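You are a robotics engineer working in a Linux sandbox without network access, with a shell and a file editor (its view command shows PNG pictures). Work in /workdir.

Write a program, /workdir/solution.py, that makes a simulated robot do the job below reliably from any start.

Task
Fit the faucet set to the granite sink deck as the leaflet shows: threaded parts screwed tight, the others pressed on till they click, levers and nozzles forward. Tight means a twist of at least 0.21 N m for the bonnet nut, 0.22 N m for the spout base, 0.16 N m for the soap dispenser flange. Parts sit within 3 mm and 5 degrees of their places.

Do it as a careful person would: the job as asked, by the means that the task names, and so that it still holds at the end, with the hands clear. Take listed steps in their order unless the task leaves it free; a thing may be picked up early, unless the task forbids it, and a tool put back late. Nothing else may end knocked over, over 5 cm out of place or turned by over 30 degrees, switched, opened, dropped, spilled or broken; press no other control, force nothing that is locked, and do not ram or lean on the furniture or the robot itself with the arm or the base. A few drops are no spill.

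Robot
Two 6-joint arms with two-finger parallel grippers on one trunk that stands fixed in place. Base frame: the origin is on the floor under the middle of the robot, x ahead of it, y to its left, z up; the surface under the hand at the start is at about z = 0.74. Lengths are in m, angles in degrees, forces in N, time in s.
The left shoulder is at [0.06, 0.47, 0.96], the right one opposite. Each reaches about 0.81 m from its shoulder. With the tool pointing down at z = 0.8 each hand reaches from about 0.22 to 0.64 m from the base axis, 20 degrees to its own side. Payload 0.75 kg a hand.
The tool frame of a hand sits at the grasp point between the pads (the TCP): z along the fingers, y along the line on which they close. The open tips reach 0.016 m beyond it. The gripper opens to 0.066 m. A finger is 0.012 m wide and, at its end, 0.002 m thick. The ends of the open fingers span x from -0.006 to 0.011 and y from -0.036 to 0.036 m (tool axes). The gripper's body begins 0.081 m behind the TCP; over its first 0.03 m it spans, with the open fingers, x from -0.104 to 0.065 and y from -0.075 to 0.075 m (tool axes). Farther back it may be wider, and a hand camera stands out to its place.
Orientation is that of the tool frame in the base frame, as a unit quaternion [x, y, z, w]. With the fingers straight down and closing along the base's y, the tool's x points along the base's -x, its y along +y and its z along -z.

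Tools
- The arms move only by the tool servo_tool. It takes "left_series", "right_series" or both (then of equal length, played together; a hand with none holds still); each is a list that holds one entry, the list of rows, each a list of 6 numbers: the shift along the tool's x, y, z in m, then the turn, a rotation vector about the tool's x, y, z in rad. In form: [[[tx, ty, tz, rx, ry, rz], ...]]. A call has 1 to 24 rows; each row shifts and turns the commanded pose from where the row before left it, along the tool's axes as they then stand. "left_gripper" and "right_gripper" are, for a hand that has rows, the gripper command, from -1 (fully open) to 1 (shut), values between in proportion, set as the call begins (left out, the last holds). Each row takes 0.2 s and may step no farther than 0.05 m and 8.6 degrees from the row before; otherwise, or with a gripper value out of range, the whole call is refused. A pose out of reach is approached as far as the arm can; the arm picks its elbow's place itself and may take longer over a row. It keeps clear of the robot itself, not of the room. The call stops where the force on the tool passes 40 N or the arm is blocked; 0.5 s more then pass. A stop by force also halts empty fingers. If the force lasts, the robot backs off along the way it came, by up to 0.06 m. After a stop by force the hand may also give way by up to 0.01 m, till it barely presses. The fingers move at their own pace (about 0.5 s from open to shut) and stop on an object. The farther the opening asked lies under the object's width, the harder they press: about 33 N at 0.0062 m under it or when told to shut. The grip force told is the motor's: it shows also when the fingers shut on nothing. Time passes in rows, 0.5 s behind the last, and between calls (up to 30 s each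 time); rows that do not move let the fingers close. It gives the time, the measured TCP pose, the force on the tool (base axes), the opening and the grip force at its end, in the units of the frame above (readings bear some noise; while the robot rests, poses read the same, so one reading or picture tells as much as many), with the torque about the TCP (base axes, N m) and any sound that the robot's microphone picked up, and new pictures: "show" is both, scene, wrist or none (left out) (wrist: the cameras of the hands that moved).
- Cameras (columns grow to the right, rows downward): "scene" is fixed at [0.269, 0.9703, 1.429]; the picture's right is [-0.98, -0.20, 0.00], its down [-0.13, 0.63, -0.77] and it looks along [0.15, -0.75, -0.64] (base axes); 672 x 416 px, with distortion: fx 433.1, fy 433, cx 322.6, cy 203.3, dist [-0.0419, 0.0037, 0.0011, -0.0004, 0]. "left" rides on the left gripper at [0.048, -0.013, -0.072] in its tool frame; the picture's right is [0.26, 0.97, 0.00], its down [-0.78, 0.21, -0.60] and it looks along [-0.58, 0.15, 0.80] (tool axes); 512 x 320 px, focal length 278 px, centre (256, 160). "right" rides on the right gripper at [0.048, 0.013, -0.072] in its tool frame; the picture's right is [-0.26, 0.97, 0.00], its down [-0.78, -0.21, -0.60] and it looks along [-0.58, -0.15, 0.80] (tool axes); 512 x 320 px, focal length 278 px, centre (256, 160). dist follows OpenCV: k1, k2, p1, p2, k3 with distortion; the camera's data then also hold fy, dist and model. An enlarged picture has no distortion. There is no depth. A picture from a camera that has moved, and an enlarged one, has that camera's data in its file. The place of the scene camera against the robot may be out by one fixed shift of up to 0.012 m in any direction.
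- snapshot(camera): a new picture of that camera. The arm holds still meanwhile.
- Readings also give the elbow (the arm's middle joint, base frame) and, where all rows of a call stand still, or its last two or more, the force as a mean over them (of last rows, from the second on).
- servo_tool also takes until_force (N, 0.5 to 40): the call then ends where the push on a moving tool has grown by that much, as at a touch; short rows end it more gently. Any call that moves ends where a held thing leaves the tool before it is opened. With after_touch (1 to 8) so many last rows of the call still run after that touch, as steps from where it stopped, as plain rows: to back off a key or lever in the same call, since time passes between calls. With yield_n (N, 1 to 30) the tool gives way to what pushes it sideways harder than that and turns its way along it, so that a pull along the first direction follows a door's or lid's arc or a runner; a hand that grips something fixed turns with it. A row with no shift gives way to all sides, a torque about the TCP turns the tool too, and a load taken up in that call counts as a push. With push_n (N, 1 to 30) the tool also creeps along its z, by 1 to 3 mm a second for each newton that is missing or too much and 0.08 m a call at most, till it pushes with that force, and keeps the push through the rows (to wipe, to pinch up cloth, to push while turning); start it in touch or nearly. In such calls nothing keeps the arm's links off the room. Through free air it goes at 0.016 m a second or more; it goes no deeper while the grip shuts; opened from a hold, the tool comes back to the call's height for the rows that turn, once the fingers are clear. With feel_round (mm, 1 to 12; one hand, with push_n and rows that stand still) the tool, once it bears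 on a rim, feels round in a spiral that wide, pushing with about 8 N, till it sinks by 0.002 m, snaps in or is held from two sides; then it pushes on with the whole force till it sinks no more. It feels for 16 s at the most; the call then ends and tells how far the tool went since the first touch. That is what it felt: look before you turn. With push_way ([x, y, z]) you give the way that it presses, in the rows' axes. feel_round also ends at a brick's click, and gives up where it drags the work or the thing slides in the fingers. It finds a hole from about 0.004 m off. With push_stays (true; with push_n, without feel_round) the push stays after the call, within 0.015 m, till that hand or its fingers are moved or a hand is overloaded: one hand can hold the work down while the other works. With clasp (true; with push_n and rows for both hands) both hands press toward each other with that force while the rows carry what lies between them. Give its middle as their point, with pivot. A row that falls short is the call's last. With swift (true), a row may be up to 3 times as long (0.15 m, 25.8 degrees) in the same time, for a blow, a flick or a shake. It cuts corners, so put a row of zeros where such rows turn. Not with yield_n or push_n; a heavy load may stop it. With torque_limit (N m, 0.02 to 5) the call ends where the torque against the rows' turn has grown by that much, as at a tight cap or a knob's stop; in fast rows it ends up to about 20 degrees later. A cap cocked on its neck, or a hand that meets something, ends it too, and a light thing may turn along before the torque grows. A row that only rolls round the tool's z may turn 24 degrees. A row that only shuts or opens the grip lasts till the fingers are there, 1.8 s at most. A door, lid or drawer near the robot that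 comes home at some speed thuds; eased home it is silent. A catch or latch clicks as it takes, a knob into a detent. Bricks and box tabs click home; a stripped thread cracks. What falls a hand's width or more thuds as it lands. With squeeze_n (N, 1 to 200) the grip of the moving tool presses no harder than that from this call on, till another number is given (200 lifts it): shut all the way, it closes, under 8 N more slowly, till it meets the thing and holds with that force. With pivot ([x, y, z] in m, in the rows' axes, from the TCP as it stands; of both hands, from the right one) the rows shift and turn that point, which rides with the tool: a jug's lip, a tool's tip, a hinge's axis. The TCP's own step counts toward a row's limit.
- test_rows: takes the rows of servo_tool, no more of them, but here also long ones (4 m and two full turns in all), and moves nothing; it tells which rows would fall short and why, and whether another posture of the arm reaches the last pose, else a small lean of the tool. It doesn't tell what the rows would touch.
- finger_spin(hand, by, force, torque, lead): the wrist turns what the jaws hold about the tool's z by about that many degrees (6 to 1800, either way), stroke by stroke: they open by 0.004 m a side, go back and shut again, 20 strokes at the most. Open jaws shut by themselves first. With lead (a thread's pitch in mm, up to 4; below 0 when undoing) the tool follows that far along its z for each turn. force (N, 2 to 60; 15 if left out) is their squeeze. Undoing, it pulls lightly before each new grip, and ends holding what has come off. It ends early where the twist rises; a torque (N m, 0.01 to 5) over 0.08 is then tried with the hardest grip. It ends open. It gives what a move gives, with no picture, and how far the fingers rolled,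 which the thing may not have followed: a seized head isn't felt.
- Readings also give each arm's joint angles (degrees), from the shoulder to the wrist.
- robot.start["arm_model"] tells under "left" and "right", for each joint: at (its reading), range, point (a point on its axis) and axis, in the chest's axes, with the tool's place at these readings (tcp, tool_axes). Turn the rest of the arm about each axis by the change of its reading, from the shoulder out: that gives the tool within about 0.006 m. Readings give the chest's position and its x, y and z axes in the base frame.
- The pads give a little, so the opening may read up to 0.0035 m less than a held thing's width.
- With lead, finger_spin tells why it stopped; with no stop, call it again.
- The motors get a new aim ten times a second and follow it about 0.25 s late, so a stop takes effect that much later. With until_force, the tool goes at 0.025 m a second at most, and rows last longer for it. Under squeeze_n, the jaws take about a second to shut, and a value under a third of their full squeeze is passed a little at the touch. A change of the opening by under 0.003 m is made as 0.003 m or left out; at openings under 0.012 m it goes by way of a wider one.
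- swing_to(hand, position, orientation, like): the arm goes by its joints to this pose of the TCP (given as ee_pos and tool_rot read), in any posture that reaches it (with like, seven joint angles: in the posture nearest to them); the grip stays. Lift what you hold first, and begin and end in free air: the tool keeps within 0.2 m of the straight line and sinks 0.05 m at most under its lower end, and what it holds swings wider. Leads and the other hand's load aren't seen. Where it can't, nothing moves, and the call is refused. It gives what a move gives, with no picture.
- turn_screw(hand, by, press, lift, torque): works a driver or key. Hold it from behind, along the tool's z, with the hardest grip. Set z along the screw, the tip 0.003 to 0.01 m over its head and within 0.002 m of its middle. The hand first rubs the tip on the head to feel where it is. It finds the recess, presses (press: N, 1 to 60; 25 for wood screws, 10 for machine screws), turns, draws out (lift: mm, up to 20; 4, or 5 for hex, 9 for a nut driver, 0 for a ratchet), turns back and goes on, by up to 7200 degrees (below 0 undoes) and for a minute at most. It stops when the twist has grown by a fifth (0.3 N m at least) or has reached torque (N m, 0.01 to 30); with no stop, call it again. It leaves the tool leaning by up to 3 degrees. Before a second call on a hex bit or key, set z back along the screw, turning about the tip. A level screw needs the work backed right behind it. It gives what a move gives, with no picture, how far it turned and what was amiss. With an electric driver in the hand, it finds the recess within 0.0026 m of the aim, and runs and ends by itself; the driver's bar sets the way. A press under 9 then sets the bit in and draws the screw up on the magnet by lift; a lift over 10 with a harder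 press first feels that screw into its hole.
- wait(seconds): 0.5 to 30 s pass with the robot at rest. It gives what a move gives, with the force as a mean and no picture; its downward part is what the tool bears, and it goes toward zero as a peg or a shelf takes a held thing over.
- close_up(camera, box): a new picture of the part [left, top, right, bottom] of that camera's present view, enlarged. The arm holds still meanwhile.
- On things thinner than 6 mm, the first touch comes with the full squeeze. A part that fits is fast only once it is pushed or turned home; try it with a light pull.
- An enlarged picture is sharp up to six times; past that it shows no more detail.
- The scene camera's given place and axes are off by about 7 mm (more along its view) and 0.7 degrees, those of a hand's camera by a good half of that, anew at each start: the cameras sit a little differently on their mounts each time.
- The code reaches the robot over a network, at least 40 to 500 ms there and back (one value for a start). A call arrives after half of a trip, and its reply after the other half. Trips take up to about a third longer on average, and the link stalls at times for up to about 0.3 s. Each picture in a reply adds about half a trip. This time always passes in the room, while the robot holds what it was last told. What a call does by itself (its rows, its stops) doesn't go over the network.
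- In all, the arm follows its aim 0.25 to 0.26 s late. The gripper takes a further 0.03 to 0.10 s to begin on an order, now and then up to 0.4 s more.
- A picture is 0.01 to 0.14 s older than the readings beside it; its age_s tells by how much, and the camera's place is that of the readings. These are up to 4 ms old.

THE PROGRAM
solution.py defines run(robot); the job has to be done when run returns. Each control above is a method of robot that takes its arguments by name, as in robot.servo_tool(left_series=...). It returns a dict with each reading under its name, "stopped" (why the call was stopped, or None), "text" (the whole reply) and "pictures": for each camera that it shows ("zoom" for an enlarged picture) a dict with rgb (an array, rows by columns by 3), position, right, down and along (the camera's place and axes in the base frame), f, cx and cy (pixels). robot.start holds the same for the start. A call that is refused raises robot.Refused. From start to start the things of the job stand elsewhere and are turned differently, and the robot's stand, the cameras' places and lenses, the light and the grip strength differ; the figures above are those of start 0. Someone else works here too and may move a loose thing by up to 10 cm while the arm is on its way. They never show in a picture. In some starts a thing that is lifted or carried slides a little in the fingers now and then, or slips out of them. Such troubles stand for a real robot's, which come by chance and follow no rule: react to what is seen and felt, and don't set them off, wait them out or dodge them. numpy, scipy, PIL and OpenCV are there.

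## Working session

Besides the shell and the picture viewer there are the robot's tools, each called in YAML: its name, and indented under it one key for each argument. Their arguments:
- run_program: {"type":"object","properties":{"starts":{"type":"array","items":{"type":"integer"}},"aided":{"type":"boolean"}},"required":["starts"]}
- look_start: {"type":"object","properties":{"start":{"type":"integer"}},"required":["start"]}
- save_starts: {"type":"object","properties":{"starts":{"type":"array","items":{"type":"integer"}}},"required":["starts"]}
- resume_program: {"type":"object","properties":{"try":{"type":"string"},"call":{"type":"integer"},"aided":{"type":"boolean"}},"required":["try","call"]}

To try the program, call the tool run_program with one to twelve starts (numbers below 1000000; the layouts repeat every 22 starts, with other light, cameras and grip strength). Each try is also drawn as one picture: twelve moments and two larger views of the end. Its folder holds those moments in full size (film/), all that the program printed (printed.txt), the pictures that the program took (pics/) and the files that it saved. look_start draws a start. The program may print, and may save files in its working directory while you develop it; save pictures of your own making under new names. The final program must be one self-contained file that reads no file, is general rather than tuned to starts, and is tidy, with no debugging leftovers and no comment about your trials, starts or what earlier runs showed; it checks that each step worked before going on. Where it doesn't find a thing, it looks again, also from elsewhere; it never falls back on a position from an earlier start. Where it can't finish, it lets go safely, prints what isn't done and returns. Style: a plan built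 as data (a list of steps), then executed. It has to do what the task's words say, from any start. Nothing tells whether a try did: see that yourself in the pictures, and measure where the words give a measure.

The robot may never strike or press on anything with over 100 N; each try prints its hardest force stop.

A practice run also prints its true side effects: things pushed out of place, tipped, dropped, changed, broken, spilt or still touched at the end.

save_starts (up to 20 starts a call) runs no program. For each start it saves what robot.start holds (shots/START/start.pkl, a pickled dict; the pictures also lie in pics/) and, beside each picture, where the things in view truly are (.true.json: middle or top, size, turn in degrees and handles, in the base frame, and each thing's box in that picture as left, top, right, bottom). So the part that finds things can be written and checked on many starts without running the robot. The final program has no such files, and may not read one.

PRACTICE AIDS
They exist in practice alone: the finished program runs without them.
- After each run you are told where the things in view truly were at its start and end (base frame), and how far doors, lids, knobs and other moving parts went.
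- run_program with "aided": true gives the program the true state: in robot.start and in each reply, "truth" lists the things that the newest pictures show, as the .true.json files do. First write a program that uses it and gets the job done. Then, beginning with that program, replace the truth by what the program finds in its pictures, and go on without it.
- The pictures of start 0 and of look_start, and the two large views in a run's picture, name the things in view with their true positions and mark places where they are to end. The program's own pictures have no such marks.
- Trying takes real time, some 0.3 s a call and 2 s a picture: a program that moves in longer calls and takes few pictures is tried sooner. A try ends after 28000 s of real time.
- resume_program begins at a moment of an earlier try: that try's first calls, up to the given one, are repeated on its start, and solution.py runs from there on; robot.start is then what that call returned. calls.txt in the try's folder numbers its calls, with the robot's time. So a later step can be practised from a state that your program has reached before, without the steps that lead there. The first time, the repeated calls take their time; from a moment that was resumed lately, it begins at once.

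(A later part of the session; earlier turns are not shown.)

```bash
cd /workdir; cat src/00_head.py src/10_arm.py
```

```text
"""Fits the faucet set to the granite sink deck.

The robot first calibrates both arms and hand cameras from overlapping pictures of the table, and finds
the deck and the parts by matching shape models to those pictures. It then works through PLAN. Each part
is looked at again, grasped with a tool tilt that can reach its station, measured in the fingers, pressed
or screwed home, and checked. Lengths are in m and angles in rad, unless a name says otherwise.
"""
import copy
import itertools
import math
from dataclasses import dataclass, field

import cv2
import numpy as np
from scipy import ndimage
from scipy.optimize import linear_sum_assignment
from scipy.spatial import ConvexHull
from scipy.spatial.transform import Rotation

MM = 0.001
DEG = math.pi / 180
UP = np.array([0.0, 0.0, 1.0])


class Failed(Exception):
    """A step did not work."""


# ---------------------------------------------------------------- poses (4 x 4 matrices)

def turn(axis, angle):
    """Pose that turns about x (0), y (1) or z (2); the angle may be an array."""
    angle = np.asarray(angle, float)
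    pose = np.broadcast_to(np.eye(4), angle.shape + (4, 4)).copy()
    i, j = (axis + 1) % 3, (axis + 2) % 3
    pose[..., i, i] = pose[..., j, j] = np.cos(angle)
    pose[..., j, i] = np.sin(angle)
    pose[..., i, j] = -np.sin(angle)
    return pose


def shift(x=0.0, y=0.0, z=0.0):
    offset = np.stack(np.broadcast_arrays(x, y, z), -1)
    pose = np.broadcast_to(np.eye(4), offset.shape[:-1] + (4, 4)).copy()
    pose[..., :3, 3] = offset
    return pose


def from_step(step):
    """Pose from six numbers: a shift and a rotation vector."""
    pose = shift(*step[:3])
    pose[:3, :3] = Rotation.from_rotvec(step[3:]).as_matrix()
    return pose


def to_step(pose):
    return np.r_[pose[:3, 3], Rotation.from_matrix(pose[:3, :3]).as_rotvec()]


def inverse(pose):
    return np.linalg.inv(pose)


def apply(pose, points):
    return points @ np.swapaxes(pose[..., :3, :3], -1, -2) + pose[..., None, :3, 3]


def unit(vectors):
    return vectors / np.maximum(np.linalg.norm(vectors, axis=-1, keepdims=True), 1e-12)


def wrap(angle, period=2 * math.pi):
    return (angle + period / 2) % period - period / 2


def heading(pose):
    return math.atan2(pose[1, 0], pose[0, 0])


def angle_between(a, b):
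    return math.acos(np.clip(unit(a) @ unit(b), -1, 1))


def hand_down(yaw, tilt):
    """Tool orientation: fingers down, then leaning by tilt so that they point along the bearing yaw."""
    return turn(2, yaw) @ turn(1, math.pi - np.asarray(tilt))
# ---------------------------------------------------------------- arms

GRIP_OPEN = 0.066
STILL = [0.0] * 6
# How far a joint stays behind its command: by friction, by friction for each N m of load, and by sagging under it.
FRICTION = np.array([0.15, 0.42, 0.45, 0.1, 0.2, 0.2]) * DEG
FRICTION_BY_LOAD = np.array([0, 0.085, 0, 0, 0, 0]) * DEG
SAG = np.array([0, 0.18, 0.13, 0.5, 0.5, 0]) * DEG


class Arm:
    """One arm. Joint vectors are true angles: the readings plus the calibrated offsets and sag."""

    def __init__(self, robot, name):
        self.robot, self.name = robot, name
        self.side = 1 if name == "left" else -1
        model = robot.start["arm_model"][name]
        self.used = [i for i, (low, high) in enumerate(model["range"]) if high > low]
        self.signs = np.array([-self.side, 1, 1, -self.side, 1, -self.side])
        self.limits = np.radians(model["range"])[self.used] + np.array([5, -5]) * DEG
        shoulder, elbow, wrist = np.array(model["point"])[self.used][[1, 2, 4]]
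        self.shoulder = shoulder + robot.start["chest position"]
        self.upper = np.linalg.norm(elbow - shoulder)
        self.fore = np.linalg.norm(wrist - elbow)
        self.hand = np.linalg.norm(model["tcp"] - wrist)
        self.crank = angle_between(elbow - shoulder, UP) - model["at"][self.used[1]] * DEG
        self.errors = np.zeros(len(ERROR_SPREAD))
        self.note(robot.start)
        self.goal, self.way, self.trim = self.q, np.zeros(6), np.zeros(6)
        self.aim, self.aim_known, self.cut_short = self.aim_for(self.goal), False, False
        self.grip = -1.0

    # -- kinematics

    def chain(self, q):
        """Frames of the six joints and of the tool; q may be an array of joint vectors."""
        q = np.moveaxis(np.asarray(q), -1, 0)
        base = shift(*self.shoulder) @ turn(2, q[0])
        upper = base @ turn(1, q[1])
        elbow = upper @ shift(self.upper * math.sin(self.crank), 0, self.upper * math.cos(self.crank)) @ turn(1, q[2])
        fore = elbow @ shift(z=self.fore) @ turn(2, q[3])
        wrist = fore @ turn(1, q[4])
        roll = wrist @ turn(2, q[5])
        return base, upper, elbow, fore, wrist, roll, roll @ shift(z=self.hand)

    def solve(self, tool, near=None):
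        """Joint angles for tool poses (NaN where out of reach), with the wrist posture closest to near."""
        wrist = tool[..., :3, 3] - self.hand * tool[..., :3, 2] - self.shoulder
        cosine = ((wrist ** 2).sum(-1) - self.upper ** 2 - self.fore ** 2) / (2 * self.upper * self.fore)
        bend = np.arccos(np.where(np.abs(cosine) <= 1, cosine, np.nan))
        bearing = np.arctan2(wrist[..., 1], wrist[..., 0])
        lean = (np.arctan2(np.hypot(wrist[..., 0], wrist[..., 1]), wrist[..., 2])
                - np.arctan2(self.fore * np.sin(bend), self.upper + self.fore * np.cos(bend)))
        rest = turn(1, -lean - bend) @ turn(2, -bearing) @ tool
        q = np.stack([bearing, lean - self.crank, bend + self.crank, np.arctan2(rest[..., 1, 2], rest[..., 0, 2]),
                      np.arccos(np.clip(rest[..., 2, 2], -1, 1)), np.arctan2(rest[..., 2, 1], -rest[..., 2, 0])], -1)
        flipped = wrap(q * [1, 1, 1, 1, -1, 1] + [0, 0, 0, math.pi, 0, math.pi])
        if near is None:
            flip = np.abs(q[..., 3]) > 115 * DEG
        else:
            flip = np.abs(wrap(flipped - near)[..., 3]) < np.abs(wrap(q - near)[..., 3])
        return np.where(flip[..., None], flipped, q)

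    def comfortable(self, q):
        """Within the joint limits, and away from the stretched elbow and the straight wrist."""
        inside = ((q > self.limits[:, 0]) & (q < self.limits[:, 1])).all(-1)
        return inside & (q[..., 2] > self.crank + 18 * DEG) & (q[..., 2] < 155 * DEG) & (np.abs(q[..., 4]) > 14 * DEG)

    def axes(self, q):
        frames = self.chain(q)
        return (np.array([frame[:3, 3] for frame in frames[:6]]),
                np.array([frame[:3, k] for frame, k in zip(frames, (2, 1, 1, 2, 1, 2))]), frames[-1])

    def loads(self, q):
        """Rough torque of the arm's own weight on each joint (N m)."""
        pivots, axes, tool = self.axes(q)
        weights = [(1, (pivots[1] + pivots[2]) / 2, 8.0), (2, (pivots[2] + pivots[4]) / 2, 8.0),
                   (5, pivots[4] + 0.09 * tool[:3, 2] - 0.01 * tool[:3, 0], 9.0)]
        return np.array([sum(axes[j] @ np.cross(middle - pivots[j], -weight * UP)
                             for link, middle, weight in weights if link >= j) for j in range(6)])

    def reading_error(self, read):
        loads = self.loads(read)
        return self.errors[:6] + self.errors[6:12] * loads + self.errors[12:18] * np.tanh(loads / 0.05)

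    @property
    def q(self):
        return self.read + self.reading_error(self.read)

    @property
    def pose(self):
        return self.chain(self.q)[-1]

    @property
    def target(self):
        """The pose at which the tool is meant to be."""
        return self.chain(self.goal)[-1]

    # -- motion

    def note(self, reply):
        """Takes over the readings of a reply."""
        self.reply = reply
        tool = shift(*reply[self.name + "_ee_pos"])
        tool[:3, :3] = Rotation.from_quat(reply[self.name + "_tool_rot"]).as_matrix()
        coarse = np.radians(reply[self.name + "_joint angles"])[self.used] * self.signs
        pivots, axes, rough = self.axes(coarse)
        moves = np.cross(axes, rough[:3, 3] - pivots).T
        self.read = coarse + moves.T @ np.linalg.solve(moves @ moves.T + 0.01 * np.eye(3), tool[:3, 3] - rough[:3, 3])
        self.force = np.array(reply.get(self.name + "_mean force", reply[self.name + "_wrist_force"]))
        self.torque = np.array(reply[self.name + "_torque"])
        self.gap = reply[self.name + "_finger_gap"]
        return reply

    def aim_for(self, q):
        """The pose to command so that the soft joints, moving their present way, get to q."""
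        loads = self.loads(q)
        lead = (FRICTION + FRICTION_BY_LOAD * np.abs(loads)) * self.way - SAG * loads
        return self.chain(q - self.reading_error(q - self.errors[:6]) + lead + self.trim)[-1]

    def call(self, rows, **options):
        """One servo call. If it is cut short or steers by itself, the commanded pose has to be guessed."""
        reply = self.note(self.robot.servo_tool(**{self.name + "_series": [rows], self.name + "_gripper": self.grip}, **options))
        self.cut_short = bool(reply["stopped"]) or "out of reach" in reply["text"]
        if self.cut_short or "push_n" in options:
            self.goal, self.aim_known = self.q, False
            self.aim = self.aim_for(self.goal)
        return reply

    def play(self, path, rest=2, show="none", **options):
        """Moves through joint vectors that lie close together, one row for each."""
        rows = []
        for q in path:
            self.way = np.clip(self.way + (q - self.goal) / (0.1 * DEG), -1, 1)
            self.goal, aim = q, self.aim_for(q)
            step = to_step(inverse(self.aim) @ aim)
            count = int(max(np.linalg.norm(step[:3]) / 0.048, np.linalg.norm(step[3:]) / (8.4 * DEG))) + 1
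            poses = [from_step(step * k / count) for k in range(count + 1)]
            rows += [to_step(inverse(a) @ b).tolist() for a, b in zip(poses, poses[1:])]
            self.aim = aim
        rows += [STILL] * rest
        for first in range(-(-len(rows) % 24), len(rows), 24):
            self.call(rows[max(first, 0):first + 24], show=show if first + 24 == len(rows) else "none", **options)
            if self.cut_short:
                break
        return self.reply

    def legs(self, vias, pace=1.0):
        """Joint vectors from the present goal through the vias, about a row apart."""
        path = [self.goal]
        for q in vias:
            tools = self.chain(np.linspace(path[-1], q, 9))[-1]
            steps = np.array([to_step(step) for step in inverse(tools[:-1]) @ tools[1:]])
            rows = max(np.linalg.norm(steps[:, :3], axis=1).max() / 0.04, np.linalg.norm(steps[:, 3:], axis=1).max() / (7.5 * DEG))
            path += list(np.linspace(path[-1], q, int(8 * rows / pace) + 2)[1:])
        return path[1:]

    def through(self, tools):
        """Joint vectors for a series of tool poses."""
        path = [self.goal]
        for tool in tools:
            path.append(self.solve(tool, path[-1]))
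        if np.isnan(path).any():
            raise Failed("out of reach")
        return path[1:]

    def glide(self, tool, step=0.012, **options):
        """Moves the tool in a straight line."""
        start = self.target
        change = to_step(inverse(start) @ tool)
        count = int(max(np.linalg.norm(change[:3]), np.linalg.norm(change[3:]) * 0.15) / step) + 1
        return self.play(self.through([start @ from_step(change * (k + 1) / count) for k in range(count)]), **options)

    def learn_trim(self, gain=0.8):
        """Corrects the following commands by what the arm now falls short of its goal."""
        self.trim = self.trim + gain * (self.goal - self.q)

    def swing(self, q):
        """Goes to q by the joints, which also makes the commanded pose known again."""
        self.trim = np.zeros(6)
        aim = self.aim_for(q)
        like = np.zeros(7)
        like[self.used] = np.degrees(q * self.signs)
        self.note(self.robot.swing_to(hand=self.name, position=aim[:3, 3].tolist(), like=like.tolist(),
                                      orientation=Rotation.from_matrix(aim[:3, :3]).as_quat().tolist()))
        self.goal, self.aim, self.aim_known = q, aim, True

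    def set_gap(self, gap):
        self.grip = float(np.clip(1 - 2 * gap / GRIP_OPEN, -1, 1))

    def fingers(self, gap, **options):
        self.set_gap(gap)
        return self.call([STILL] * 2, **options)

    def view(self):
        """The picture that came with the last move, or a new one."""
        if self.name not in self.reply["pictures"]:
            self.call([STILL], show="wrist")
        return View(self, self.reply["pictures"][self.name])
```

```bash
cd /workdir; cat src/15_shapes.py
```

```text
# ---------------------------------------------------------------- shape models

def lathe(*profile, sides=48, pose=np.eye(4)):
    """Rings of a body of revolution (a prism, with few sides) and the finish between each two of them.

    The profile lists (radius, height) in mm, outward from the bottom and then up. A word among
    them names the finish from there on.
    """
    corners, finishes, finish = [], [], None
    for item in profile:
        if isinstance(item, str):
            finish = item
        else:
            corners.append(item)
            finishes.append(finish)
    radius, height = np.array(corners, float).T[..., None] * MM
    angles = (np.arange(sides) + 0.5) * 2 * math.pi / sides
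    radius = radius / (math.cos(math.pi / sides) if sides < 8 else 1)
    return apply(pose, np.stack([radius * np.cos(angles), radius * np.sin(angles), height + 0 * angles], -1)), finishes[1:]


def block(finish, x, y, z):
    """A box between the given limits (mm)."""
    stretch = np.diag([(x[1] - x[0]) / 2, (y[1] - y[0]) / 2, 1, 1])
    return lathe(finish, (0, z[0]), (1, z[0]), (1, z[1]), (0, z[1]), sides=4,
                 pose=shift(np.mean(x) * MM, np.mean(y) * MM) @ stretch)


def tube(finish, radius, path):
    """A round tube along a path of (x, z) in mm."""
    path = np.array(path, float)
    along = np.gradient(path, axis=0)
    frames = shift(path[:, 0] * MM, 0, path[:, 1] * MM) @ turn(1, np.arctan2(along[:, 0], along[:, 1]))
    rings = apply(frames, lathe(finish, (radius, 0))[0][0])
    ends = np.broadcast_to(frames[[0, -1], None, :3, 3], rings[:2].shape)
    return np.concatenate([ends[:1], rings, ends[1:]]), [finish] * (len(path) + 1)


def sideways(height, rise=0.0):
    """Pose for a branch that leaves the axis forward at a height (mm), rising by so many degrees."""
    return shift(z=height * MM) @ turn(1, (90 - rise) * DEG)


class Shape:
    """Edges, surface and volume of a thing made of several solids."""

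    def __init__(self, *solids):
        corners = np.vstack([rings.reshape(-1, 3) for rings, _ in solids])
        self.low, self.high = corners.min(0), corners.max(0)
        self.middle, self.radius = (self.low + self.high) / 2, np.linalg.norm(self.high - self.low) / 2
        self.cell = max(0.8 * MM, self.radius / 110)
        self.spacing = 2.5 * self.cell
        edges, faces = [], []
        for rings, finishes in solids:
            after, finishes = np.roll(rings, -1, 1), np.array(finishes)
            normals = unit(np.cross(after[1:] - rings[:-1], rings[1:] - after[:-1]))
            painted = finishes[1:] != finishes[:-1]
            for k in range(len(finishes)):
                edges.append(self.sample_edges(rings[k], rings[k + 1], normals[k], np.roll(normals[k], 1, 0), False))
                faces.append(self.sample_faces(rings[k:k + 2], after[k:k + 2], normals[k], finishes[k]))
                if k:
                    edges.append(self.sample_edges(rings[k], after[k], normals[k - 1], normals[k], painted[k - 1]))
        self.points, self.tangents, self.sides, self.sharp = map(np.concatenate, zip(*edges))
        surface, normals, finishes = map(np.concatenate, zip(*faces))
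        cells = self.cells(surface)
        self.solid = np.zeros(cells.max(0) + 2, bool)
        self.solid[tuple(cells.T)] = True
        self.solid = ndimage.binary_fill_holes(self.solid)
        kept = np.unique(cells // 2, axis=0, return_index=True)[1]
        self.surface, self.normals, self.finishes = surface[kept], normals[kept], finishes[kept]

    def sample_edges(self, starts, ends, one_side, other_side, painted):
        """Points along mesh edges, their directions, the normals on both sides, and which are always drawn."""
        steps = np.linalg.norm(ends - starts, axis=1) / self.spacing
        joined = np.allclose(starts[1:], ends[:-1])
        counts = np.diff(np.rint(np.cumsum(steps)), prepend=0) if joined else np.ceil(steps - 0.3)
        edge = np.repeat(np.arange(len(starts)), counts.astype(int))
        share = (np.arange(len(edge)) - np.searchsorted(edge, edge) + 0.5) / counts[edge]
        sharp = painted | ((one_side * other_side).sum(1) < math.cos(22 * DEG))
        return (starts[edge] + share[:, None] * (ends - starts)[edge], unit(ends - starts)[edge],
                np.stack([one_side, other_side], 1)[edge], sharp[edge])

    def sample_faces(self, firsts, seconds, normals, finish):
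        def shares(lengths):
            return np.linspace(0, 1, int(np.linalg.norm(lengths, axis=-1).max() / self.cell * 1.2) + 2)[:, None, None, None]

        rims = firsts + shares(seconds - firsts) * (seconds - firsts)
        points = rims[:, 0] + shares(rims[:, 1] - rims[:, 0]) * (rims[:, 1] - rims[:, 0])
        return points.reshape(-1, 3), np.broadcast_to(normals, points.shape).reshape(-1, 3), np.full(points.size // 3, finish)

    def cells(self, points):
        return np.floor((points - self.low) / self.cell + 1.5).astype(int)

    def hides(self, points, eye):
        """Which of the points lie behind or in this shape, as seen from the eye (all in its own frame)."""
        ways = eye - points + 1e-9
        limits = np.sort((np.array([self.low, self.high])[:, None] - points) / ways, 0)
        enter, leave = np.maximum(limits[0].max(1), 0), np.minimum(limits[1].min(1), 1)
        hidden = enter < leave
        shares = np.linspace(enter[hidden], leave[hidden], 40)[..., None]
        cells = self.cells(points[hidden] + shares * ways[hidden])
        hidden[hidden] = self.solid[cells[..., 0], cells[..., 1], cells[..., 2]].any(0)
        return hidden

    def outline(self, eye):
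        """Indices of the edge points that are seen as edges from the eye."""
        facing = (self.sides @ unit(eye - self.points)[..., None])[..., 0] > 0
        drawn = np.flatnonzero(np.where(self.sharp, facing.any(1), facing[:, 0] != facing[:, 1]))
        return drawn[~self.hides(self.points[drawn] + 1.6 * self.cell * unit(self.sides[drawn].sum(1)), eye)]


def cartridge(colour):
    return Shape(lathe(colour, (0, 0), (6.8, 0), (8, 2), (8, 21), "brass", (11.5, 21), (11.5, 24), (6.3, 24), colour,
                       (6.3, 34.3), (5.2, 36), (4, 36), "brass", (4, 54.6), (2.9, 56), (0, 56)))


def lever(colour):
    return Shape(lathe("chrome", (0, 18), (4.5, 18), (4.5, 0), (15, 0), (15, 4.6), (14, 7.9), colour, (13.9, 12.3), "chrome",
                       (13.5, 30.2), (11.9, 32), (4.5, 32), (4.5, 23), (0, 23)),
                 lathe("chrome", (0, 10), (5.7, 10), (5.7, 20), (4.8, 21), "white", (7, 58), (3.5, 64), (0, 64), pose=sideways(18, 4)))


def button(colour):
    return Shape(lathe(colour, (0, 0), (3, 0), (4, 1.5), (4, 8), (11, 8), (11, 16.2), (9.8, 17.6), (0, 19)))


def stud(radius, height, ring=None):
    foot = [ring, (0, 0), (15.8, 0), (15.8, 1), (radius, 1), "brass"] if ring else ["brass", (0, 0), (radius, 0)]
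    return Shape(lathe(*foot, (radius, height - 1.6), (radius - 0.9, height), (radius - 3, height), (radius - 3, 2), (0, 2)))


def build_shapes():
    """All shapes stand on z = 0 with levers and nozzles along +x; the deck has its top at z = 0."""
    bend = [(56 - 56 * math.cos(a), 133.5 + 56 * math.sin(a)) for a in np.linspace(0, math.pi, 19)]
    grooves = [item for z in (13, 18, 23) for item in ((20.5, z), "black", (20.5, z + 2), "chrome")]
    return {
        "deck": Shape(block("stone", (-45, 45), (-240, 240), (-30, 0)), block("stone", (-55, 55), (-178, -142), (-66, -30)),
                      block("stone", (-55, 55), (142, 178), (-66, -30))),
        "air gap body": Shape(lathe("white", (0, 0), (15, 0), (15, 32), (13.8, 34), (11.8, 34), (11.8, 20), (5.1, 20),
                                    (5.1, 32), (3.4, 32), (3.4, 20), (0, 20))),
        "hot valve": stud(12, 22, "red"), "cold valve": stud(12, 22, "blue"), "spout stud": stud(13, 25), "soap stud": stud(10, 15),
        "sprayer hole": Shape(lathe("stone", (17, 0), (15, 0), (15, -30), (17, -30))),
        "tray": Shape(block("wood", (-124, 124), (-48, 48), (0, 38))),
        "stand": Shape(block("wood", (-124, 124), (-43.5, 43.5), (0, 38))),
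        "gasket": Shape(lathe("black", (20, 0), (26, 0), (26, 3), (14, 3), (14, 0), (20, 0))),
        "red cartridge": cartridge("red"), "blue cartridge": cartridge("blue"),
        "hot lever": lever("red"), "cold lever": lever("blue"), "red button": button("red"), "blue button": button("blue"),
        "spout base": Shape(lathe("chrome", (13.5, 12), (13.5, 0), (26, 0), (26, 3.6), (20, 9), (18, 11.5), (18, 33.7), (15.1, 40),
                                  (11.6, 40), (10, 37.5), (10, 26), (13.5, 26), (13.5, 12))),
        "nut": Shape(lathe("brass", (12, 0), (16, 0), (16, 14.5), (14.5, 16), (9, 16), sides=6),
                     lathe("brass", (12, 16), (7, 16), (7, 12), (13, 12), (13, 0), (14, 0))),
        "escutcheon": Shape(lathe("chrome", (20, 15), (20, 0), (25.8, 0), (25.8, 2.6), (23.1, 6), (22.5, 29), (18, 35.8), (7, 36),
                                  (7, 32.4), (20, 28), (20, 15))),
        "cap": Shape(lathe("white", (0, 12), (15.7, 12), (15.7, 0), (17.7, 0), (17.7, 14.8), (16.7, 16), (0, 16))),
        "cover": Shape(lathe("chrome", (0, 50), (18.5, 50), (18.5, 0), (20.5, 0), *grooves, (20.5, 51), (19.8, 53.4), (18.2, 55.2),
                             (16, 56.4), (9, 57.7), (0, 58))),
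        "flange": Shape(lathe("chrome", (10.5, 8), (10.5, 0), (21, 0), (21, 2.8), (16.3, 7.4), (15, 21.8), (12.9, 24), (7.7, 24),
                              (6.7, 22), (6.7, 16), (10.5, 16), (10.5, 8))),
        "holder": Shape(lathe("black", (10.5, 20), (10.5, 0), (12, 0), (14, 2.5), (14, 14), (21.7, 14), (21.7, 17), (17, 21), (15.4, 40),
                              (11.7, 40), (10.7, 38), (10.5, 20))),
        "pump": Shape(lathe("white", (0, 0), (2.6, 0), (2.6, 16), (6, 22), (6, 52), (11, 52), (11, 61), (3.5, 61), (3.5, 77),
                            (2.6, 78), (0, 78))),
        "pump head": Shape(lathe("chrome", (0, 12), (4, 12), (4, 0), (11.5, 0), (11.5, 20), (9.8, 21.7), (0, 22.5)),
                           tube("chrome", 3.5, [(9, 17.5), (40, 19.3), (44, 19), (47, 17.6), (54, 14)])),
        "sprayer": Shape(lathe("black", (0, 0), (8, 0), (10, 3), (10, 30), "chrome", (12.5, 30), (11.7, 52), (13.3, 85), (13, 106),
                               (11, 109), (0, 111)),
                         lathe("chrome", (0, 0), (10, 0), (13.3, 27), "black", (13, 29), (0, 29), pose=sideways(96.5, -7)),
                         block("black", (-19, -10), (-5, 5), (60, 104))),
        "spout": Shape(lathe("brass", (0, 0), (7.5, 0), (9, 2.5), (9, 30), "chrome", (13.4, 30), (13.4, 36), (10, 41), (0, 41)),
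                       tube("chrome", 10, [(0, 39), (0, 124), *bend, (112, 124), (112, 115)]),
                       lathe("chrome", (0, 104), (11.4, 104), (11.4, 120), (0, 120), pose=shift(x=112 * MM))),
    }
```

```bash
cd /workdir; cat src/20_view.py src/25_tmp.py src/30_fit.py
```

```text
# ---------------------------------------------------------------- pictures and self-calibration

# Unknown errors of one arm and their likely size: joint offsets, sag under load, play, camera shift and turn.
ERROR_SPREAD = np.r_[np.array([3, 3, 3, 4, 4, 4]) * DEG, np.array([1e-3, 0.1, 0.1, 0.2, 0.2, 1e-3]) * DEG,
                     np.array([1e-3, 0.1, 1e-3, 0.1, 0.1, 0.1]) * DEG, [3 * MM] * 3, [0.5 * DEG] * 3]

# One finger as convex pieces in the tool frame, from levels of (z, least x, greatest x, thickness) in mm.
FINGER_LEVELS = [(16.5, -2, 8, 2), (0, -9, 12, 8), (-35, -23, 20, 19), (-47, -28, 27, 24), (-58, -27, 21, 26)]
FINGER = [np.array([(x, y, z) for z, low, high, thickness in pair for x in (low, high) for y in (0, thickness)]) * MM
          for pair in zip(FINGER_LEVELS, FINGER_LEVELS[1:])]


class View:
    """A picture from a hand camera, with the camera's true place."""

    def __init__(self, arm, picture):
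        self.arm, self.read, self.gap = arm, arm.read.copy(), arm.gap
        self.rgb = np.ascontiguousarray(picture["rgb"])
        self.focal = picture["f"]
        self.centre = np.array([picture["cx"], picture["cy"]]) - 0.5
        self.size = np.array(self.rgb.shape[1::-1])
        given = shift(*picture["position"])
        given[:3, :3] = Rotation.from_matrix(np.array([picture[k] for k in ("right", "down", "along")]).T).as_matrix()
        self.mount = inverse(arm.chain(self.read)[-1]) @ given
        self.locate()
        self.clear = self.free_of_fingers()

    def locate(self):
        """Places the camera by the arm's present calibration."""
        self.q = self.read + self.arm.reading_error(self.read)
        self.tool = self.arm.chain(self.q)[-1]
        self.pose = self.tool @ self.mount @ from_step(self.arm.errors[18:])
        self.eye = self.pose[:3, 3]

    def project(self, points):
        """Pixels and depths of points."""
        local = (points - self.eye) @ self.pose[:3, :3]
        depth = np.maximum(local[..., 2], 1e-3)
        return local[..., :2] / depth[..., None] * self.focal + self.centre, depth

    def rays(self, pixels):
        flat = (pixels - self.centre) / self.focal
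        return np.concatenate([flat, np.ones_like(flat[..., :1])], -1) @ self.pose[:3, :3].T

    def within(self, frame):
        """This view with its camera placed in another frame."""
        moved = copy.copy(self)
        moved.pose = inverse(frame) @ self.pose
        moved.eye = moved.pose[:3, 3]
        return moved

    def enlarged(self, points):
        """A close-up of the points, taken from the same place."""
        pixels = np.clip(self.project(points)[0], 0, self.size)
        half = np.maximum(np.ptp(pixels, axis=0) / self.size * 0.55 + 0.03, 1 / 12).max() * self.size
        if half[0] > 0.36 * self.size[0]:
            return self
        middle = np.clip((pixels.min(0) + pixels.max(0)) / 2, half, self.size - half)
        box = np.rint(np.r_[middle - half, middle + half]).astype(int).tolist()
        return View(self.arm, self.arm.robot.close_up(camera=self.arm.name, box=box)["pictures"]["zoom"])

    def free_of_fingers(self):
        mask = np.ones(self.rgb.shape[:2], np.uint8)
        for side, piece in itertools.product((1, -1), FINGER):
            corners = (piece + [0, self.gap / 2, 0]) * [1, side, 1]
            pixels = np.clip(self.project(apply(self.tool, corners))[0], -2e4, 2e4)
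            cv2.fillConvexPoly(mask, cv2.convexHull(pixels.astype(np.int32)), 0)
        return cv2.erode(mask, np.ones((1, int(self.focal / 25)), np.uint8), borderValue=1) & cv2.erode(
            mask, np.ones((int(self.focal / 25), 1), np.uint8), borderValue=1)

    def shows(self, points, others=()):
        """Which points are in the picture, with no finger and none of the other (shape, pose) in front."""
        pixels = np.rint(self.project(points)[0])
        seen = ((pixels >= 3) & (pixels < self.size - 3)).all(-1)
        seen[seen] = self.clear[tuple(pixels[seen].astype(int).T[::-1])]
        for shape, pose in others:
            if seen.any():
                local = inverse(pose)
                seen[seen] = ~shape.hides(apply(local, points[seen] + 2.5 * MM * unit(self.eye - points[seen])),
                                          apply(local, self.eye[None])[0])
        return seen

    def sensitivity(self):
        """Shift and turn of the camera for a unit of each error of its arm (6 x errors)."""
        pivots, axes, _ = self.arm.axes(self.q)
        joints = np.vstack([np.cross(axes, self.eye - pivots).T, axes.T])
        loads = self.arm.loads(self.read)
        return np.hstack([joints, joints * loads, joints * np.tanh(loads / 0.05), np.kron(np.eye(2), self.pose[:3, :3])])


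class Calibration:
    """Finds the errors of both arms by bundle adjustment of the features that their pictures share."""

    def __init__(self, arms):
        self.arms, self.views, self.features, self.links = arms, [], [], []
        self.sift = cv2.SIFT_create(900, contrastThreshold=0.02, enable_precise_upscale=True)
        self.points = np.zeros((0, 3))

    def add(self, view):
        spots, marks = self.sift.detectAndCompute(cv2.cvtColor(view.rgb, cv2.COLOR_RGB2GRAY), view.clear)
        if len(spots) < 20:
            return
        flat = (np.array([spot.pt for spot in spots]) - view.centre) / view.focal
        marks = np.sqrt(marks / marks.sum(1, keepdims=True))
        for index, (other, (other_flat, other_marks)) in enumerate(zip(self.views, self.features)):
            if view.pose[:3, 2] @ other.pose[:3, 2] < 0.6 or np.linalg.norm(view.eye - other.eye) > 0.4:
                continue
            likeness = marks @ other_marks.T
            best = likeness.argmax(1)
            first, second = np.sqrt(np.maximum(2 + 2 * np.partition(-likeness, 1, axis=1)[:, :2], 0)).T
            mine = np.flatnonzero((first < 0.78 * second) & (likeness.argmax(0)[best] == np.arange(len(best))))
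            if len(mine) < 14:
                continue
            _, agree = cv2.findEssentialMat(flat[mine], other_flat[best[mine]], np.eye(3), cv2.RANSAC, 0.999, 0.8 / view.focal)
            if agree is not None and agree.sum() >= 12:
                self.links += [((len(self.views), a), (index, best[a])) for a in mine[agree[:, 0] > 0]]
        self.views.append(view)
        self.features.append((flat, marks))

    def tracks(self):
        """Lists of (view, feature) that show one point."""
        groups = {}
        for a, b in self.links:
            first, second = groups.setdefault(a, [a]), groups.setdefault(b, [b])
            if first is not second:
                first += second
                groups.update((member, first) for member in second)
        return [group for member, group in groups.items()
                if member == group[0] and len({view for view, _ in group}) == len(group) >= 3]

    def adjust(self, rounds=40):
        """Returns the number of sightings that agree to a pixel."""
        tracks = self.tracks()
        if not tracks:
            return 0
        seen_in = np.array([view for track in tracks for view, _ in track])
        point_of = np.repeat(np.arange(len(tracks)), [len(track) for track in tracks])
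        flat = np.array([self.features[view][0][feature] for track in tracks for view, feature in track])
        focal, count, points = self.views[0].focal, len(ERROR_SPREAD), None
        stiffness = np.tile(ERROR_SPREAD, 2) ** -2.0

        def per_point(values):
            return np.add.reduceat(values, np.flatnonzero(np.diff(point_of, prepend=-1)))

        for step in range(rounds):
            poses = np.array([view.pose for view in self.views])[seen_in]
            eyes, axes = poses[:, :3, 3], poses[:, :3, :3]
            if points is None:
                rays = (axes @ np.c_[flat, np.ones(len(flat))][..., None])[..., 0]
                reach = np.clip((TABLE + 0.04 - eyes[:, 2]) / np.minimum(rays[:, 2], -0.2), 0.1, 0.6)
                points = per_point(eyes + rays * reach[:, None]) / np.bincount(point_of)[:, None]
            offsets = points[point_of] - eyes
            local = (offsets[:, None] @ axes)[:, 0]
            depth = np.maximum(local[:, 2:], 0.03)
            miss = (local[:, :2] / depth - flat) * focal
            distance = np.linalg.norm(miss, axis=1)
            weight = 1 / np.hypot(1, distance / max(0.6, 30 * 0.8 ** step))
            by_point = (np.swapaxes(axes[:, :, :2], 1, 2) - (local[:, :2] / depth)[..., None] * axes[:, None, :, 2])
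            by_point *= (focal * weight / depth[:, 0])[:, None, None]
            by_camera = np.concatenate([-by_point, np.cross(by_point, offsets[:, None])], 2)
            effects = np.zeros((len(self.views), 6, 2 * count))
            for effect, view in zip(effects, self.views):
                first = self.arms.index(view.arm) * count
                effect[:, first:first + count] = view.sensitivity()
            by_error = by_camera @ effects[seen_in]
            miss *= weight[:, None]
            across = np.swapaxes(by_point, 1, 2)
            softness = np.linalg.inv(per_point(across @ by_point) + np.eye(3) * (1 + 1e3 * 0.7 ** step))
            coupling, pull = per_point(across @ by_error), per_point(across @ miss[..., None])
            rows, carried = by_error.reshape(-1, 2 * count), (softness @ coupling).reshape(-1, 2 * count)
            errors = np.concatenate([arm.errors for arm in self.arms])
            change = -np.linalg.solve(rows.T @ rows - coupling.reshape(-1, 2 * count).T @ carried + np.diag(stiffness),
                                      rows.T @ miss.ravel() - carried.T @ pull.ravel() + stiffness * errors)
            points = points - (softness @ (pull + coupling @ change[:, None]))[..., 0]
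            for arm, values in zip(self.arms, (errors + change).reshape(2, count)):
                arm.errors = values
            for view in self.views:
                view.locate()
        self.points = points[per_point(1 * (distance < 1)) >= 3]
        return int((distance < 1).sum())
TABLE=0.74
# ---------------------------------------------------------------- fitting shapes to pictures

def gradients(rgb):
    """Colour gradients along the columns and rows, and the strength at which an edge stands out of the grain."""
    smooth = np.sqrt(cv2.GaussianBlur(rgb.astype(np.float32), (0, 0), 0.7) + 6)
    along_x, along_y = cv2.Sobel(smooth, cv2.CV_32F, 1, 0, scale=1 / 8), cv2.Sobel(smooth, cv2.CV_32F, 0, 1, scale=1 / 8)
    return along_x, along_y, 0.08 + 2 * float(np.percentile(np.sqrt((along_x ** 2 + along_y ** 2).sum(2)), 25))


def edge_field(along_x, along_y, floor):
    """Edge strength from 0 to 1 as complex numbers that point at twice the angle of the edge's normal."""
    xx, yy, xy = (along_x ** 2).sum(2), (along_y ** 2).sum(2), (along_x * along_y).sum(2)
    return np.dstack([xx - yy, 2 * xy]) / (xx + yy + floor ** 2)[..., None]


def look_up(image, pixels):
    """Interpolates an image at an array of pixels (rows x columns x 2)."""
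    return cv2.remap(image, pixels.astype(np.float32), None, cv2.INTER_LINEAR)


class Sighting:
    """The edges of a shape that a view shows, and the picture around them at about grain metres a pixel."""

    def __init__(self, shape, pose, view, grain, others=(), margin=8):
        self.view = view
        index = shape.outline(apply(inverse(pose), view.eye[None])[0])
        index = index[::len(index) // 400 + 1]
        points = apply(pose, shape.points[index])
        seen = view.shows(points, others)
        self.local, self.tangents = shape.points[index[seen]], shape.tangents[index[seen]]
        self.share = seen.mean() if len(seen) else 0
        if seen.sum() < 12:
            self.share = 0
            return
        pixels, depth = view.project(points[seen])
        self.scale = min(1, np.median(depth) / view.focal / grain)
        self.grain = np.median(depth) / view.focal / self.scale
        self.corner = np.maximum(pixels.min(0) - margin / self.scale, 0).astype(int)
        right, bottom = (pixels.max(0) + margin / self.scale).astype(int)
        crop = view.rgb[self.corner[1]:bottom, self.corner[0]:right]
        self.gradients = gradients(cv2.resize(crop, None, fx=self.scale, fy=self.scale, interpolation=cv2.INTER_AREA))

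    def pixels(self, points):
        return (self.view.project(points)[0] - self.corner + 0.5) * self.scale - 0.5

    def place(self, poses):
        """Points, pixels and image normals of the edges."""
        points = apply(poses, self.local)
        pixels = self.pixels(points)
        along = unit(self.pixels(apply(poses, self.local + 0.1 * MM * self.tangents)) - pixels)
        return points, pixels, along[..., ::-1] * [1, -1]

    def rate(self, poses):
        """How well the edges match at each of many poses."""
        _, pixels, normals = self.place(poses)
        found = look_up(cv2.GaussianBlur(edge_field(*self.gradients), (0, 0), 0.7), pixels)
        return (found[..., 0] * (normals[..., 0] ** 2 - normals[..., 1] ** 2) + found[..., 1] * 2 * normals.prod(-1)).mean(-1)

    def search(self, pose, frame):
        """Edges of the picture within 5 pixels across each edge point (offsets and strengths), and how a
        step of the pose in the frame moves the points that way."""
        points, pixels, normals = self.place(pose)
        offsets = np.arange(-5, 5.1, 0.5)
        spots = pixels[:, None] + offsets[:, None] * normals[:, None]
        along_x, along_y = (look_up(image, spots) for image in self.gradients[:2])
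        nx, ny = normals.T[..., None, None]
        across = np.linalg.norm(along_x * nx + along_y * ny, axis=2)
        before, here, after = across[:, :-2], across[:, 1:-1], across[:, 2:]
        peak = (here > before) & (here >= after)
        offsets = offsets[1:-1] + peak * 0.25 * (before - after) / np.minimum(before - 2 * here + after, -1e-9)
        strength = peak * np.maximum(here - 2 * np.linalg.norm(along_y * nx - along_x * ny, axis=2)[:, 1:-1], 0) ** 2
        moves = np.concatenate([np.broadcast_to(frame[:3, None, :3].transpose(2, 1, 0), (3,) + points.shape),
                                np.cross(frame[:3, :3].T[:, None], points - frame[:3, 3])])
        effect = ((self.pixels(points + 1e-5 * moves) - pixels) * normals).sum(-1).T / 1e-5
        return offsets, strength / (strength + self.gradients[2] ** 2), effect


def sightings(shape, pose, views, grain, others=(), margin=8):
    found = [Sighting(shape, pose, view, grain, others, margin) for view in views]
    return [sighting for sighting in found if sighting.share]


def refine(shape, pose, views, spread, frame=None, others=(), grains=(1.2, 0.6, 0.3)):
    """Fits a pose to the views and returns it with the share of its edges that were found.

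    The spread gives the likely shift (mm) and turn (degrees) of the pose along the frame's axes.
    """
    frame = shift(*apply(pose, shape.middle[None])[0]) if frame is None else frame
    stiffness = (np.array(spread) * np.repeat([MM, DEG], 3)) ** -2.0
    start, step, score = inverse(frame) @ pose, np.zeros(6), 0.0
    for grain in grains:
        seen = sightings(shape, pose, views, grain * MM, others)
        if not seen:
            return pose, 0.0
        for widths in ((2.5, 1.8, 1.3, 1.0), (1.0, 0.8, 0.7)):
            offsets, strength, effect = map(np.concatenate, zip(*[sighting.search(pose, frame) for sighting in seen]))
            trust = np.concatenate([np.full(len(s.local), 40 * s.share / len(s.local) / (0.1 + (0.15 * MM / s.grain) ** 2))
                                    for s in seen])
            change = np.zeros(6)
            for width in widths:
                match = strength * np.exp(-0.5 * ((offsets - (effect @ change)[:, None]) / width) ** 2)
                weights = match * (trust / (match.sum(1) + 0.15))[:, None]
                change = np.linalg.solve(effect.T * weights.sum(1) @ effect + np.diag(stiffness),
                                         effect.T @ (weights * offsets).sum(1) - stiffness * step)
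            step += change
            pose = frame @ from_step(step) @ start
        if grain >= 0.6:
            score = np.average(match.max(1), weights=trust)
    return pose, score
```

```bash
cd /workdir; cat src/40_scene.py src/50_grasp.py src/60_route.py
```

```text
# ---------------------------------------------------------------- what is where

@dataclass(eq=False)
class Thing:
    kind: str
    shape: Shape
    pose: np.ndarray
    loose: bool = False

    @property
    def middle(self):
        return apply(self.pose, self.shape.middle[None])[0]


def thinned(points, spacing):
    return points[np.unique(np.floor(points / spacing), axis=0, return_index=True)[1]]


class Hand:
    """Points on the gripper, each with the index of the margin that it has to keep from things."""

    def __init__(self):
        grid = np.stack(np.meshgrid(*[np.linspace(0, 1, 24)] * 3), -1).reshape(-1, 3)
        u, v, w = grid[((grid == 0) | (grid == 1)).any(1)].T[..., None]
        finger = np.vstack([sum(share * ((1 - u) * ((1 - v) * level[0] + v * level[1]) + u * ((1 - v) * level[2] + v * level[3]))
                                for share, level in ((1 - w, piece[:4]), (w, piece[4:]))) for piece in FINGER])
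        tip = np.vstack([FINGER[0][:4], thinned(finger[finger[:, 2] > -8 * MM], 3.5 * MM)])
        root = thinned(finger[finger[:, 2] <= -8 * MM], 8 * MM)
        boxes = [((-42, 16), (-78, 78), (-104, -68)), ((16, 62), (-26, 26), (-100, -66)),
                 ((-120, -42), (-30, 30), (-144, -95)), ((-42, 22), (-34, 34), (-230, -104))]
        self.finger = np.vstack([tip, root])
        self.body = np.vstack([thinned(Shape(block("", *box)).surface, 16 * MM) for box in boxes])
        self.margins = np.r_[np.tile(np.repeat([0, 1], [len(tip), len(root)]), 2), np.full(len(self.body), 2)]

    def points(self, gap):
        finger = self.finger + [0, gap / 2, 0]
        return np.vstack([finger, finger * [1, -1, 1], self.body])


class Relief:
    """Height maps of the things on the table, grown by several margins."""

    CELL, CORNER, SIZE = 1.5 * MM, np.array([0.1, -0.85]), (620, 1160)
    MARGINS = np.array([1.5, 4.5, 9, 18]) * MM

    def __init__(self, table, things, clutter):
        self.table = table
        heights = np.zeros(self.SIZE, np.float32)
        for thing in things:
            points = apply(thing.pose, thing.shape.surface)
            np.maximum.at(heights, self.cells(points), points[:, 2])
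        heights = cv2.morphologyEx(heights, cv2.MORPH_CLOSE, np.ones((5, 5)))
        rough = np.zeros_like(heights)
        np.maximum.at(rough, self.cells(clutter), clutter[:, 2])
        heights = np.maximum(heights, cv2.dilate(rough, np.ones((13, 13))))
        self.maps = np.array([margin + cv2.dilate(heights, cv2.getStructuringElement(
            cv2.MORPH_ELLIPSE, (2 * round(margin / self.CELL) + 1,) * 2)) for margin in self.MARGINS])

    def cells(self, points):
        cells = np.clip(((points[..., :2] - self.CORNER) / self.CELL).astype(int), 0, np.array(self.SIZE) - 1)
        return cells[..., 0], cells[..., 1]

    def touches(self, points, margins):
        """Which points come closer to a thing than their margins."""
        return points[..., 2] < self.maps[(margins, *self.cells(points))]

    def crowding(self, points, margins):
        """For each set of points: infinite if it hits something, else growing as it comes near things."""
        lowest = (points[..., 2] - self.MARGINS[margins]).min(-1) + self.MARGINS[0] - self.table
        cost = 0.1 * np.sqrt(self.touches(points, margins + 1).sum(-1)) + np.maximum(1 - lowest / (2 * MM), 0)
        return np.where(self.touches(points, margins).any(-1) | (lowest < -0.5 * MM), np.inf, cost)


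class Scene:
    def __init__(self):
        self.shapes, self.hand = build_shapes(), Hand()
        self.things, self.clutter, self.table = [], np.zeros((0, 3)), TABLE

    def add(self, kind, pose, loose=False):
        self.things.append(Thing(kind, self.shapes[kind], pose, loose))
        return self.things[-1]

    def first(self, kind):
        return next(thing for thing in self.things if thing.kind == kind)

    def relief(self, *without):
        return Relief(self.table, [thing for thing in self.things if thing not in without], self.clutter)

    def around(self, point, *without):
        """(shape, pose) of the things that may hide a point."""
        return [(thing.shape, thing.pose) for thing in self.things
                if thing not in without and np.linalg.norm(thing.middle - point) < thing.shape.radius + 0.12]
# ---------------------------------------------------------------- grasps

SPINS = np.arange(0, 360, 10) * DEG
PITCHES = np.arange(-170, 181, 10) * DEG
STEEPEST = 62 * DEG


@dataclass(frozen=True)
class Grip:
    """A round or hexagonal stretch of a part that the fingers may close on (mm), along the z axis of place."""
    low: float
    high: float
    width: float
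    opening: float = 0.0
    sides: int = 0
    place: tuple = (0.0, 0.0, 0.0)
    cost: float = 0.0

    @property
    def gap(self):
        return min((self.opening or self.width + 16) * MM, GRIP_OPEN)

    def poses(self):
        """Tool poses in the part's frame, by spin about the stretch and pitch from its top."""
        length, pitch = self.high - self.low, PITCHES
        pad_z = 16.5 - np.minimum(length / 2, 9 - 3 * np.sin(pitch) ** 2)
        pad_x = 3 + np.clip(2 * np.sin(2 * pitch), -1, 1) * max(0, 5 - length / 3)
        corners = (16.5 - pad_z) * -np.cos(pitch) - (np.array([[-2], [8]]) - pad_x) * np.sin(pitch)
        middle = (self.low + self.high) / 2
        height = np.where(np.cos(pitch) > 0, np.maximum(middle, self.low - corners.min(0)), np.minimum(middle, self.high - corners.max(0)))
        x, z, lean = self.place
        return (shift(x * MM, 0, z * MM) @ turn(1, lean * DEG) @ turn(2, SPINS)[:, None]
                @ shift(z=height * MM) @ hand_down(0, pitch) @ shift(-pad_x * MM, 0, -pad_z * MM))


def on_bend(angle):
    """A grip on the gooseneck, so many degrees into its bend."""
    a = angle * DEG
    return Grip(-9, 9, 20, 40, place=(56 - 56 * math.cos(a), 133.5 + 56 * math.sin(a), angle), cost=(angle / 50) ** 2)


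GRIPS = {
    "gasket": [Grip(-2, 5, 52, 66), Grip(0, 3, 52, 66, cost=1)],
    "cartridge": [Grip(25.5, 36, 12.6, 30)],
    "spout base": [Grip(14, 34, 36)],
    "nut": [Grip(2.5, 15, 32, sides=6)],
    "escutcheon": [Grip(10, 29, 45.5)],
    "lever": [Grip(14, 30, 27), Grip(20, 30, 27, cost=0.3)],
    "button": [Grip(10, 17, 22, 36)],
    "cap": [Grip(2.5, 15, 35.4)],
    "cover": [Grip(27, 51, 41)],
    "flange": [Grip(9, 22, 31)],
    "holder": [Grip(23, 40, 32)],
    "pump": [Grip(53.5, 61, 22, 32), Grip(62.5, 78, 7, 17, cost=0.3), Grip(30, 50, 12, 22, cost=0.3)],
    "pump head": [Grip(3, 20, 23)],
    "sprayer": [Grip(34, 58, 24), Grip(60, 80, 25.5, cost=0.1), Grip(88, 106, 26, cost=0.2)],
    "spout": [Grip(50, 70, 20, 40), Grip(108, 128, 20, 40), on_bend(20), on_bend(40), on_bend(60)],
}
KEYED = ("lever", "pump head", "sprayer", "spout")


def family(kind):
    """The kind without its colour."""
    return kind.split(" ", 1)[1] if kind.startswith(("red ", "blue ", "hot ", "cold ")) else kind


class Grasps:
    """All the ways to hold one kind of part, as arrays by grip, spin and pitch."""

    def __init__(self, kind, shape, hand):
        self.hand, self.grips, self.keyed = hand, GRIPS[family(kind)], family(kind) in KEYED
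        self.poses = np.array([grip.poses() for grip in self.grips])
        self.rests = rest_poses(shape, self.keyed)
        self.costs = np.zeros(self.poses.shape[:3])
        room = ndimage.distance_transform_edt(~np.pad(shape.solid, 14)) * shape.cell
        for grip, poses, costs in zip(self.grips, self.poses, self.costs):
            costs += grip.cost
            if grip.sides:
                costs[np.abs(wrap(SPINS, 2 * math.pi / grip.sides)) > DEG] = np.inf
            for gap, back in itertools.product(((grip.width + 7) * MM, grip.gap), (0, 15 * MM)):
                cells = shape.cells(apply(poses if self.keyed else poses[:1], hand.points(gap) - [0, 0, back])) + 14
                free = room[tuple(np.moveaxis(np.clip(cells, 0, np.array(room.shape) - 1), -1, 0))]
                costs += np.where((free < np.array([0.5, 0.5, 6])[hand.margins] * MM).any(-1), np.inf, 0)

    def rate(self, arm, pose, relief, wanted=True, any_spin=False):
        """Cost of each grasp for a part at this pose: infinite where the arm can't take it and lift it."""
        costs = np.where(wanted, self.costs.min(1, keepdims=True) + 0 * self.poses[..., 0, 0] if any_spin else self.costs, np.inf)
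        tools = pose @ self.poses
        costs[-tools[..., 2, 2] < math.cos(STEEPEST)] = np.inf
        for grip, grip_costs, grip_tools in zip(self.grips, costs, tools):
            index = np.isfinite(grip_costs)
            grip_costs[index] += posture_costs(arm, grip_tools[index])
            for gap in (grip.gap, grip.width * MM):
                index = np.isfinite(grip_costs)
                grip_costs[index] += relief.crowding(apply(grip_tools[index], self.hand.points(gap)), self.hand.margins) / 2
        return costs

    def shared(self, costs):
        """A round part may be turned in the hand at no cost, so any spin counts for all."""
        return costs if self.keyed else np.broadcast_to(costs.min(1, keepdims=True), costs.shape)


def posture_costs(arm, tools):
    """Infinite where the arm can't stand at the tool pose and just above it; else low for an easy posture."""
    q, above = arm.solve(tools), arm.solve(shift(z=0.05) @ tools)
    wrist = tools[..., :3, 3] - arm.hand * tools[..., :3, 2]
    fine = arm.comfortable(q) & arm.comfortable(above) & (wrist[..., 0] > 0.16) & (np.abs(q[..., 3] - above[..., 3]) < 40 * DEG)
    bend = np.minimum(q[..., 2], above[..., 2]) - arm.crank
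    cost = (((tools[..., 2, 0] + 0.35) / 0.6) ** 2 + (tools[..., 2, 1] / 0.5) ** 2 + (22 * DEG / bend) ** 3 + (20 * DEG / np.abs(q[..., 4])) ** 3
            + (q[..., 3] / (100 * DEG)) ** 4 + (q[..., 5] / (140 * DEG)) ** 4)
    return np.where(fine, cost, np.inf)


def rest_poses(shape, keyed):
    """The poses in which a shape can lie on the plane z = 0, with its middle over the origin."""
    weight = shape.low + (np.argwhere(shape.solid).mean(0) - 1) * shape.cell
    faces = ConvexHull(shape.points).equations
    if not keyed:
        faces = faces[(np.abs(faces[:, 1]) < 0.1) & (faces[:, 0] < 0.01)]
    heights, poses, taken = -(faces[:, :3] @ weight + faces[:, 3]), [], []
    for index in np.argsort(heights):
        down = faces[index, :3]
        near = faces[:, :3] @ down > math.cos(14 * DEG)
        drops = ((shape.points[::5] - weight) @ unit(down + 0.06 * np.vstack([np.eye(3), -np.eye(3)])).T).max(0)
        if (heights[index] < min(heights[near].min(), drops.min() + 0.1 * MM, 6 * heights.min()) + 0.05 * MM
                and all(down @ other < math.cos(25 * DEG) for other in taken)):
            taken.append(down)
            pose = turn(1, math.acos(np.clip(-down[2], -1, 1)))
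            pose = pose @ turn(2, -math.atan2(down[1], down[0])) if abs(down[2]) < 0.999 else pose
            middle = apply(pose, shape.middle[None])[0]
            poses.append(shift(-middle[0], -middle[1], -faces[index, 3]) @ pose)
    return poses
# ---------------------------------------------------------------- routes

@dataclass
class Move:
    """Take a part with this arm and grasp, and bring it to the pose."""
    cost: float
    arm: Arm = None
    grip: Grip = None
    grasp: np.ndarray = None
    pose: np.ndarray = None
    final: bool = False


def stroke_costs(costs, steps):
    """Cost of starting at each spin and turning clockwise by so many steps of spin."""
    return np.mean([np.roll(costs, k, 1) for k in range(steps + 1)], 0)


class Router:
    """Chooses the arm and grasp that get a part to its goal, if need be by way of a free spot on the table."""

    def __init__(self, scene, arms):
        self.scene, self.arms, self.known = scene, arms, {}

    def grasps(self, thing):
        if thing.kind not in self.known:
            self.known[thing.kind] = Grasps(thing.kind, thing.shape, self.scene.hand)
        return self.known[thing.kind]

    def best(self, grasps, arm, taking, leaving, pose, final):
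        """The cheapest move, given the costs of the grasps at both ends."""
        total = taking + grasps.shared(leaving)
        grip, spin, pitch = np.unravel_index(total.argmin(), total.shape)
        if not grasps.keyed:
            pose = pose @ turn(2, SPINS[leaving[grip, :, pitch].argmin()] - SPINS[spin])
        return Move(total.min(), arm, grasps.grips[grip], grasps.poses[grip, spin, pitch], pose, final)

    def spots(self, relief, radius):
        """Free places among the things on the table, the roomiest first."""
        area = ConvexHull(self.scene.area).equations
        grid = np.stack(np.meshgrid(np.arange(0.27, 0.6, 0.006), np.arange(-0.5, 0.5, 0.006)), -1).reshape(-1, 2)
        grid = grid[(grid @ area[:, :2].T + area[:, 2] < -radius / 2).all(1)]
        room = cv2.distanceTransform((relief.maps[0] < relief.table).astype(np.uint8), cv2.DIST_L2, 5)[relief.cells(grid)] * relief.CELL
        spots = []
        for index in np.argsort(np.abs(grid[:, 1]) / 6 - np.minimum(room, radius + 0.04)):
            if room[index] > radius and all(np.linalg.norm(grid[index] - spot) > 0.045 for spot in spots):
                spots.append(grid[index])
        return spots[:24]

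    def next_move(self, thing, goal, threaded=False):
        grasps, relief = self.grasps(thing), self.scene.relief(thing)
        taking = {arm: grasps.rate(arm, thing.pose, relief) for arm in self.arms}
        fitting = {arm: grasps.rate(arm, goal, relief, any_spin=not grasps.keyed) for arm in self.arms}
        if threaded:
            fitting = {arm: np.minimum(stroke_costs(costs, 6), stroke_costs(costs, 3) + 1.5) for arm, costs in fitting.items()}
        best = min((self.best(grasps, arm, taking[arm], fitting[arm], goal, True) for arm in self.arms), key=lambda move: move.cost)
        takers = [arm for arm in self.arms if np.isfinite(taking[arm]).any()]
        fitters = [arm for arm in self.arms if np.isfinite(fitting[arm]).any()]
        if not takers or not fitters:
            raise Failed(f"no way to {'fit' if takers else 'take'} the {thing.kind}")
        detour = 2.5
        for spot in self.spots(relief, 0.02):
            for rest in grasps.rests:
                upright = rest[2, 2] > 0.99
                for yaw in SPINS[::3] if grasps.keyed or not upright else [0]:
                    if best.cost < detour + 1.5:
                        return best
                    pose = shift(*spot, relief.table) @ turn(2, yaw) @ rest
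                    if relief.touches(apply(pose, thing.shape.surface[::7]), 2).any():
                        continue
                    for arm in takers:
                        wanted = np.isfinite(grasps.shared(taking[arm]))
                        move = self.best(grasps, arm, taking[arm], grasps.rate(arm, shift(z=2.5 * MM) @ pose, relief, wanted, not grasps.keyed), pose, False)
                        if move.cost + detour > best.cost:
                            continue
                        onward = min((grasps.rate(other, pose, relief, np.isfinite(grasps.shared(fitting[other])), upright and not grasps.keyed)
                                      + grasps.shared(fitting[other])).min() for other in fitters)
                        progress = angle_between(thing.pose[:3, 2], UP) - angle_between(pose[:3, 2], UP)
                        move.cost += detour + min(onward, 30 - 5 * progress)
                        best = min(best, move, key=lambda option: option.cost)
        if not np.isfinite(best.cost):
            raise Failed(f"no way to bring the {thing.kind}")
        return best
```

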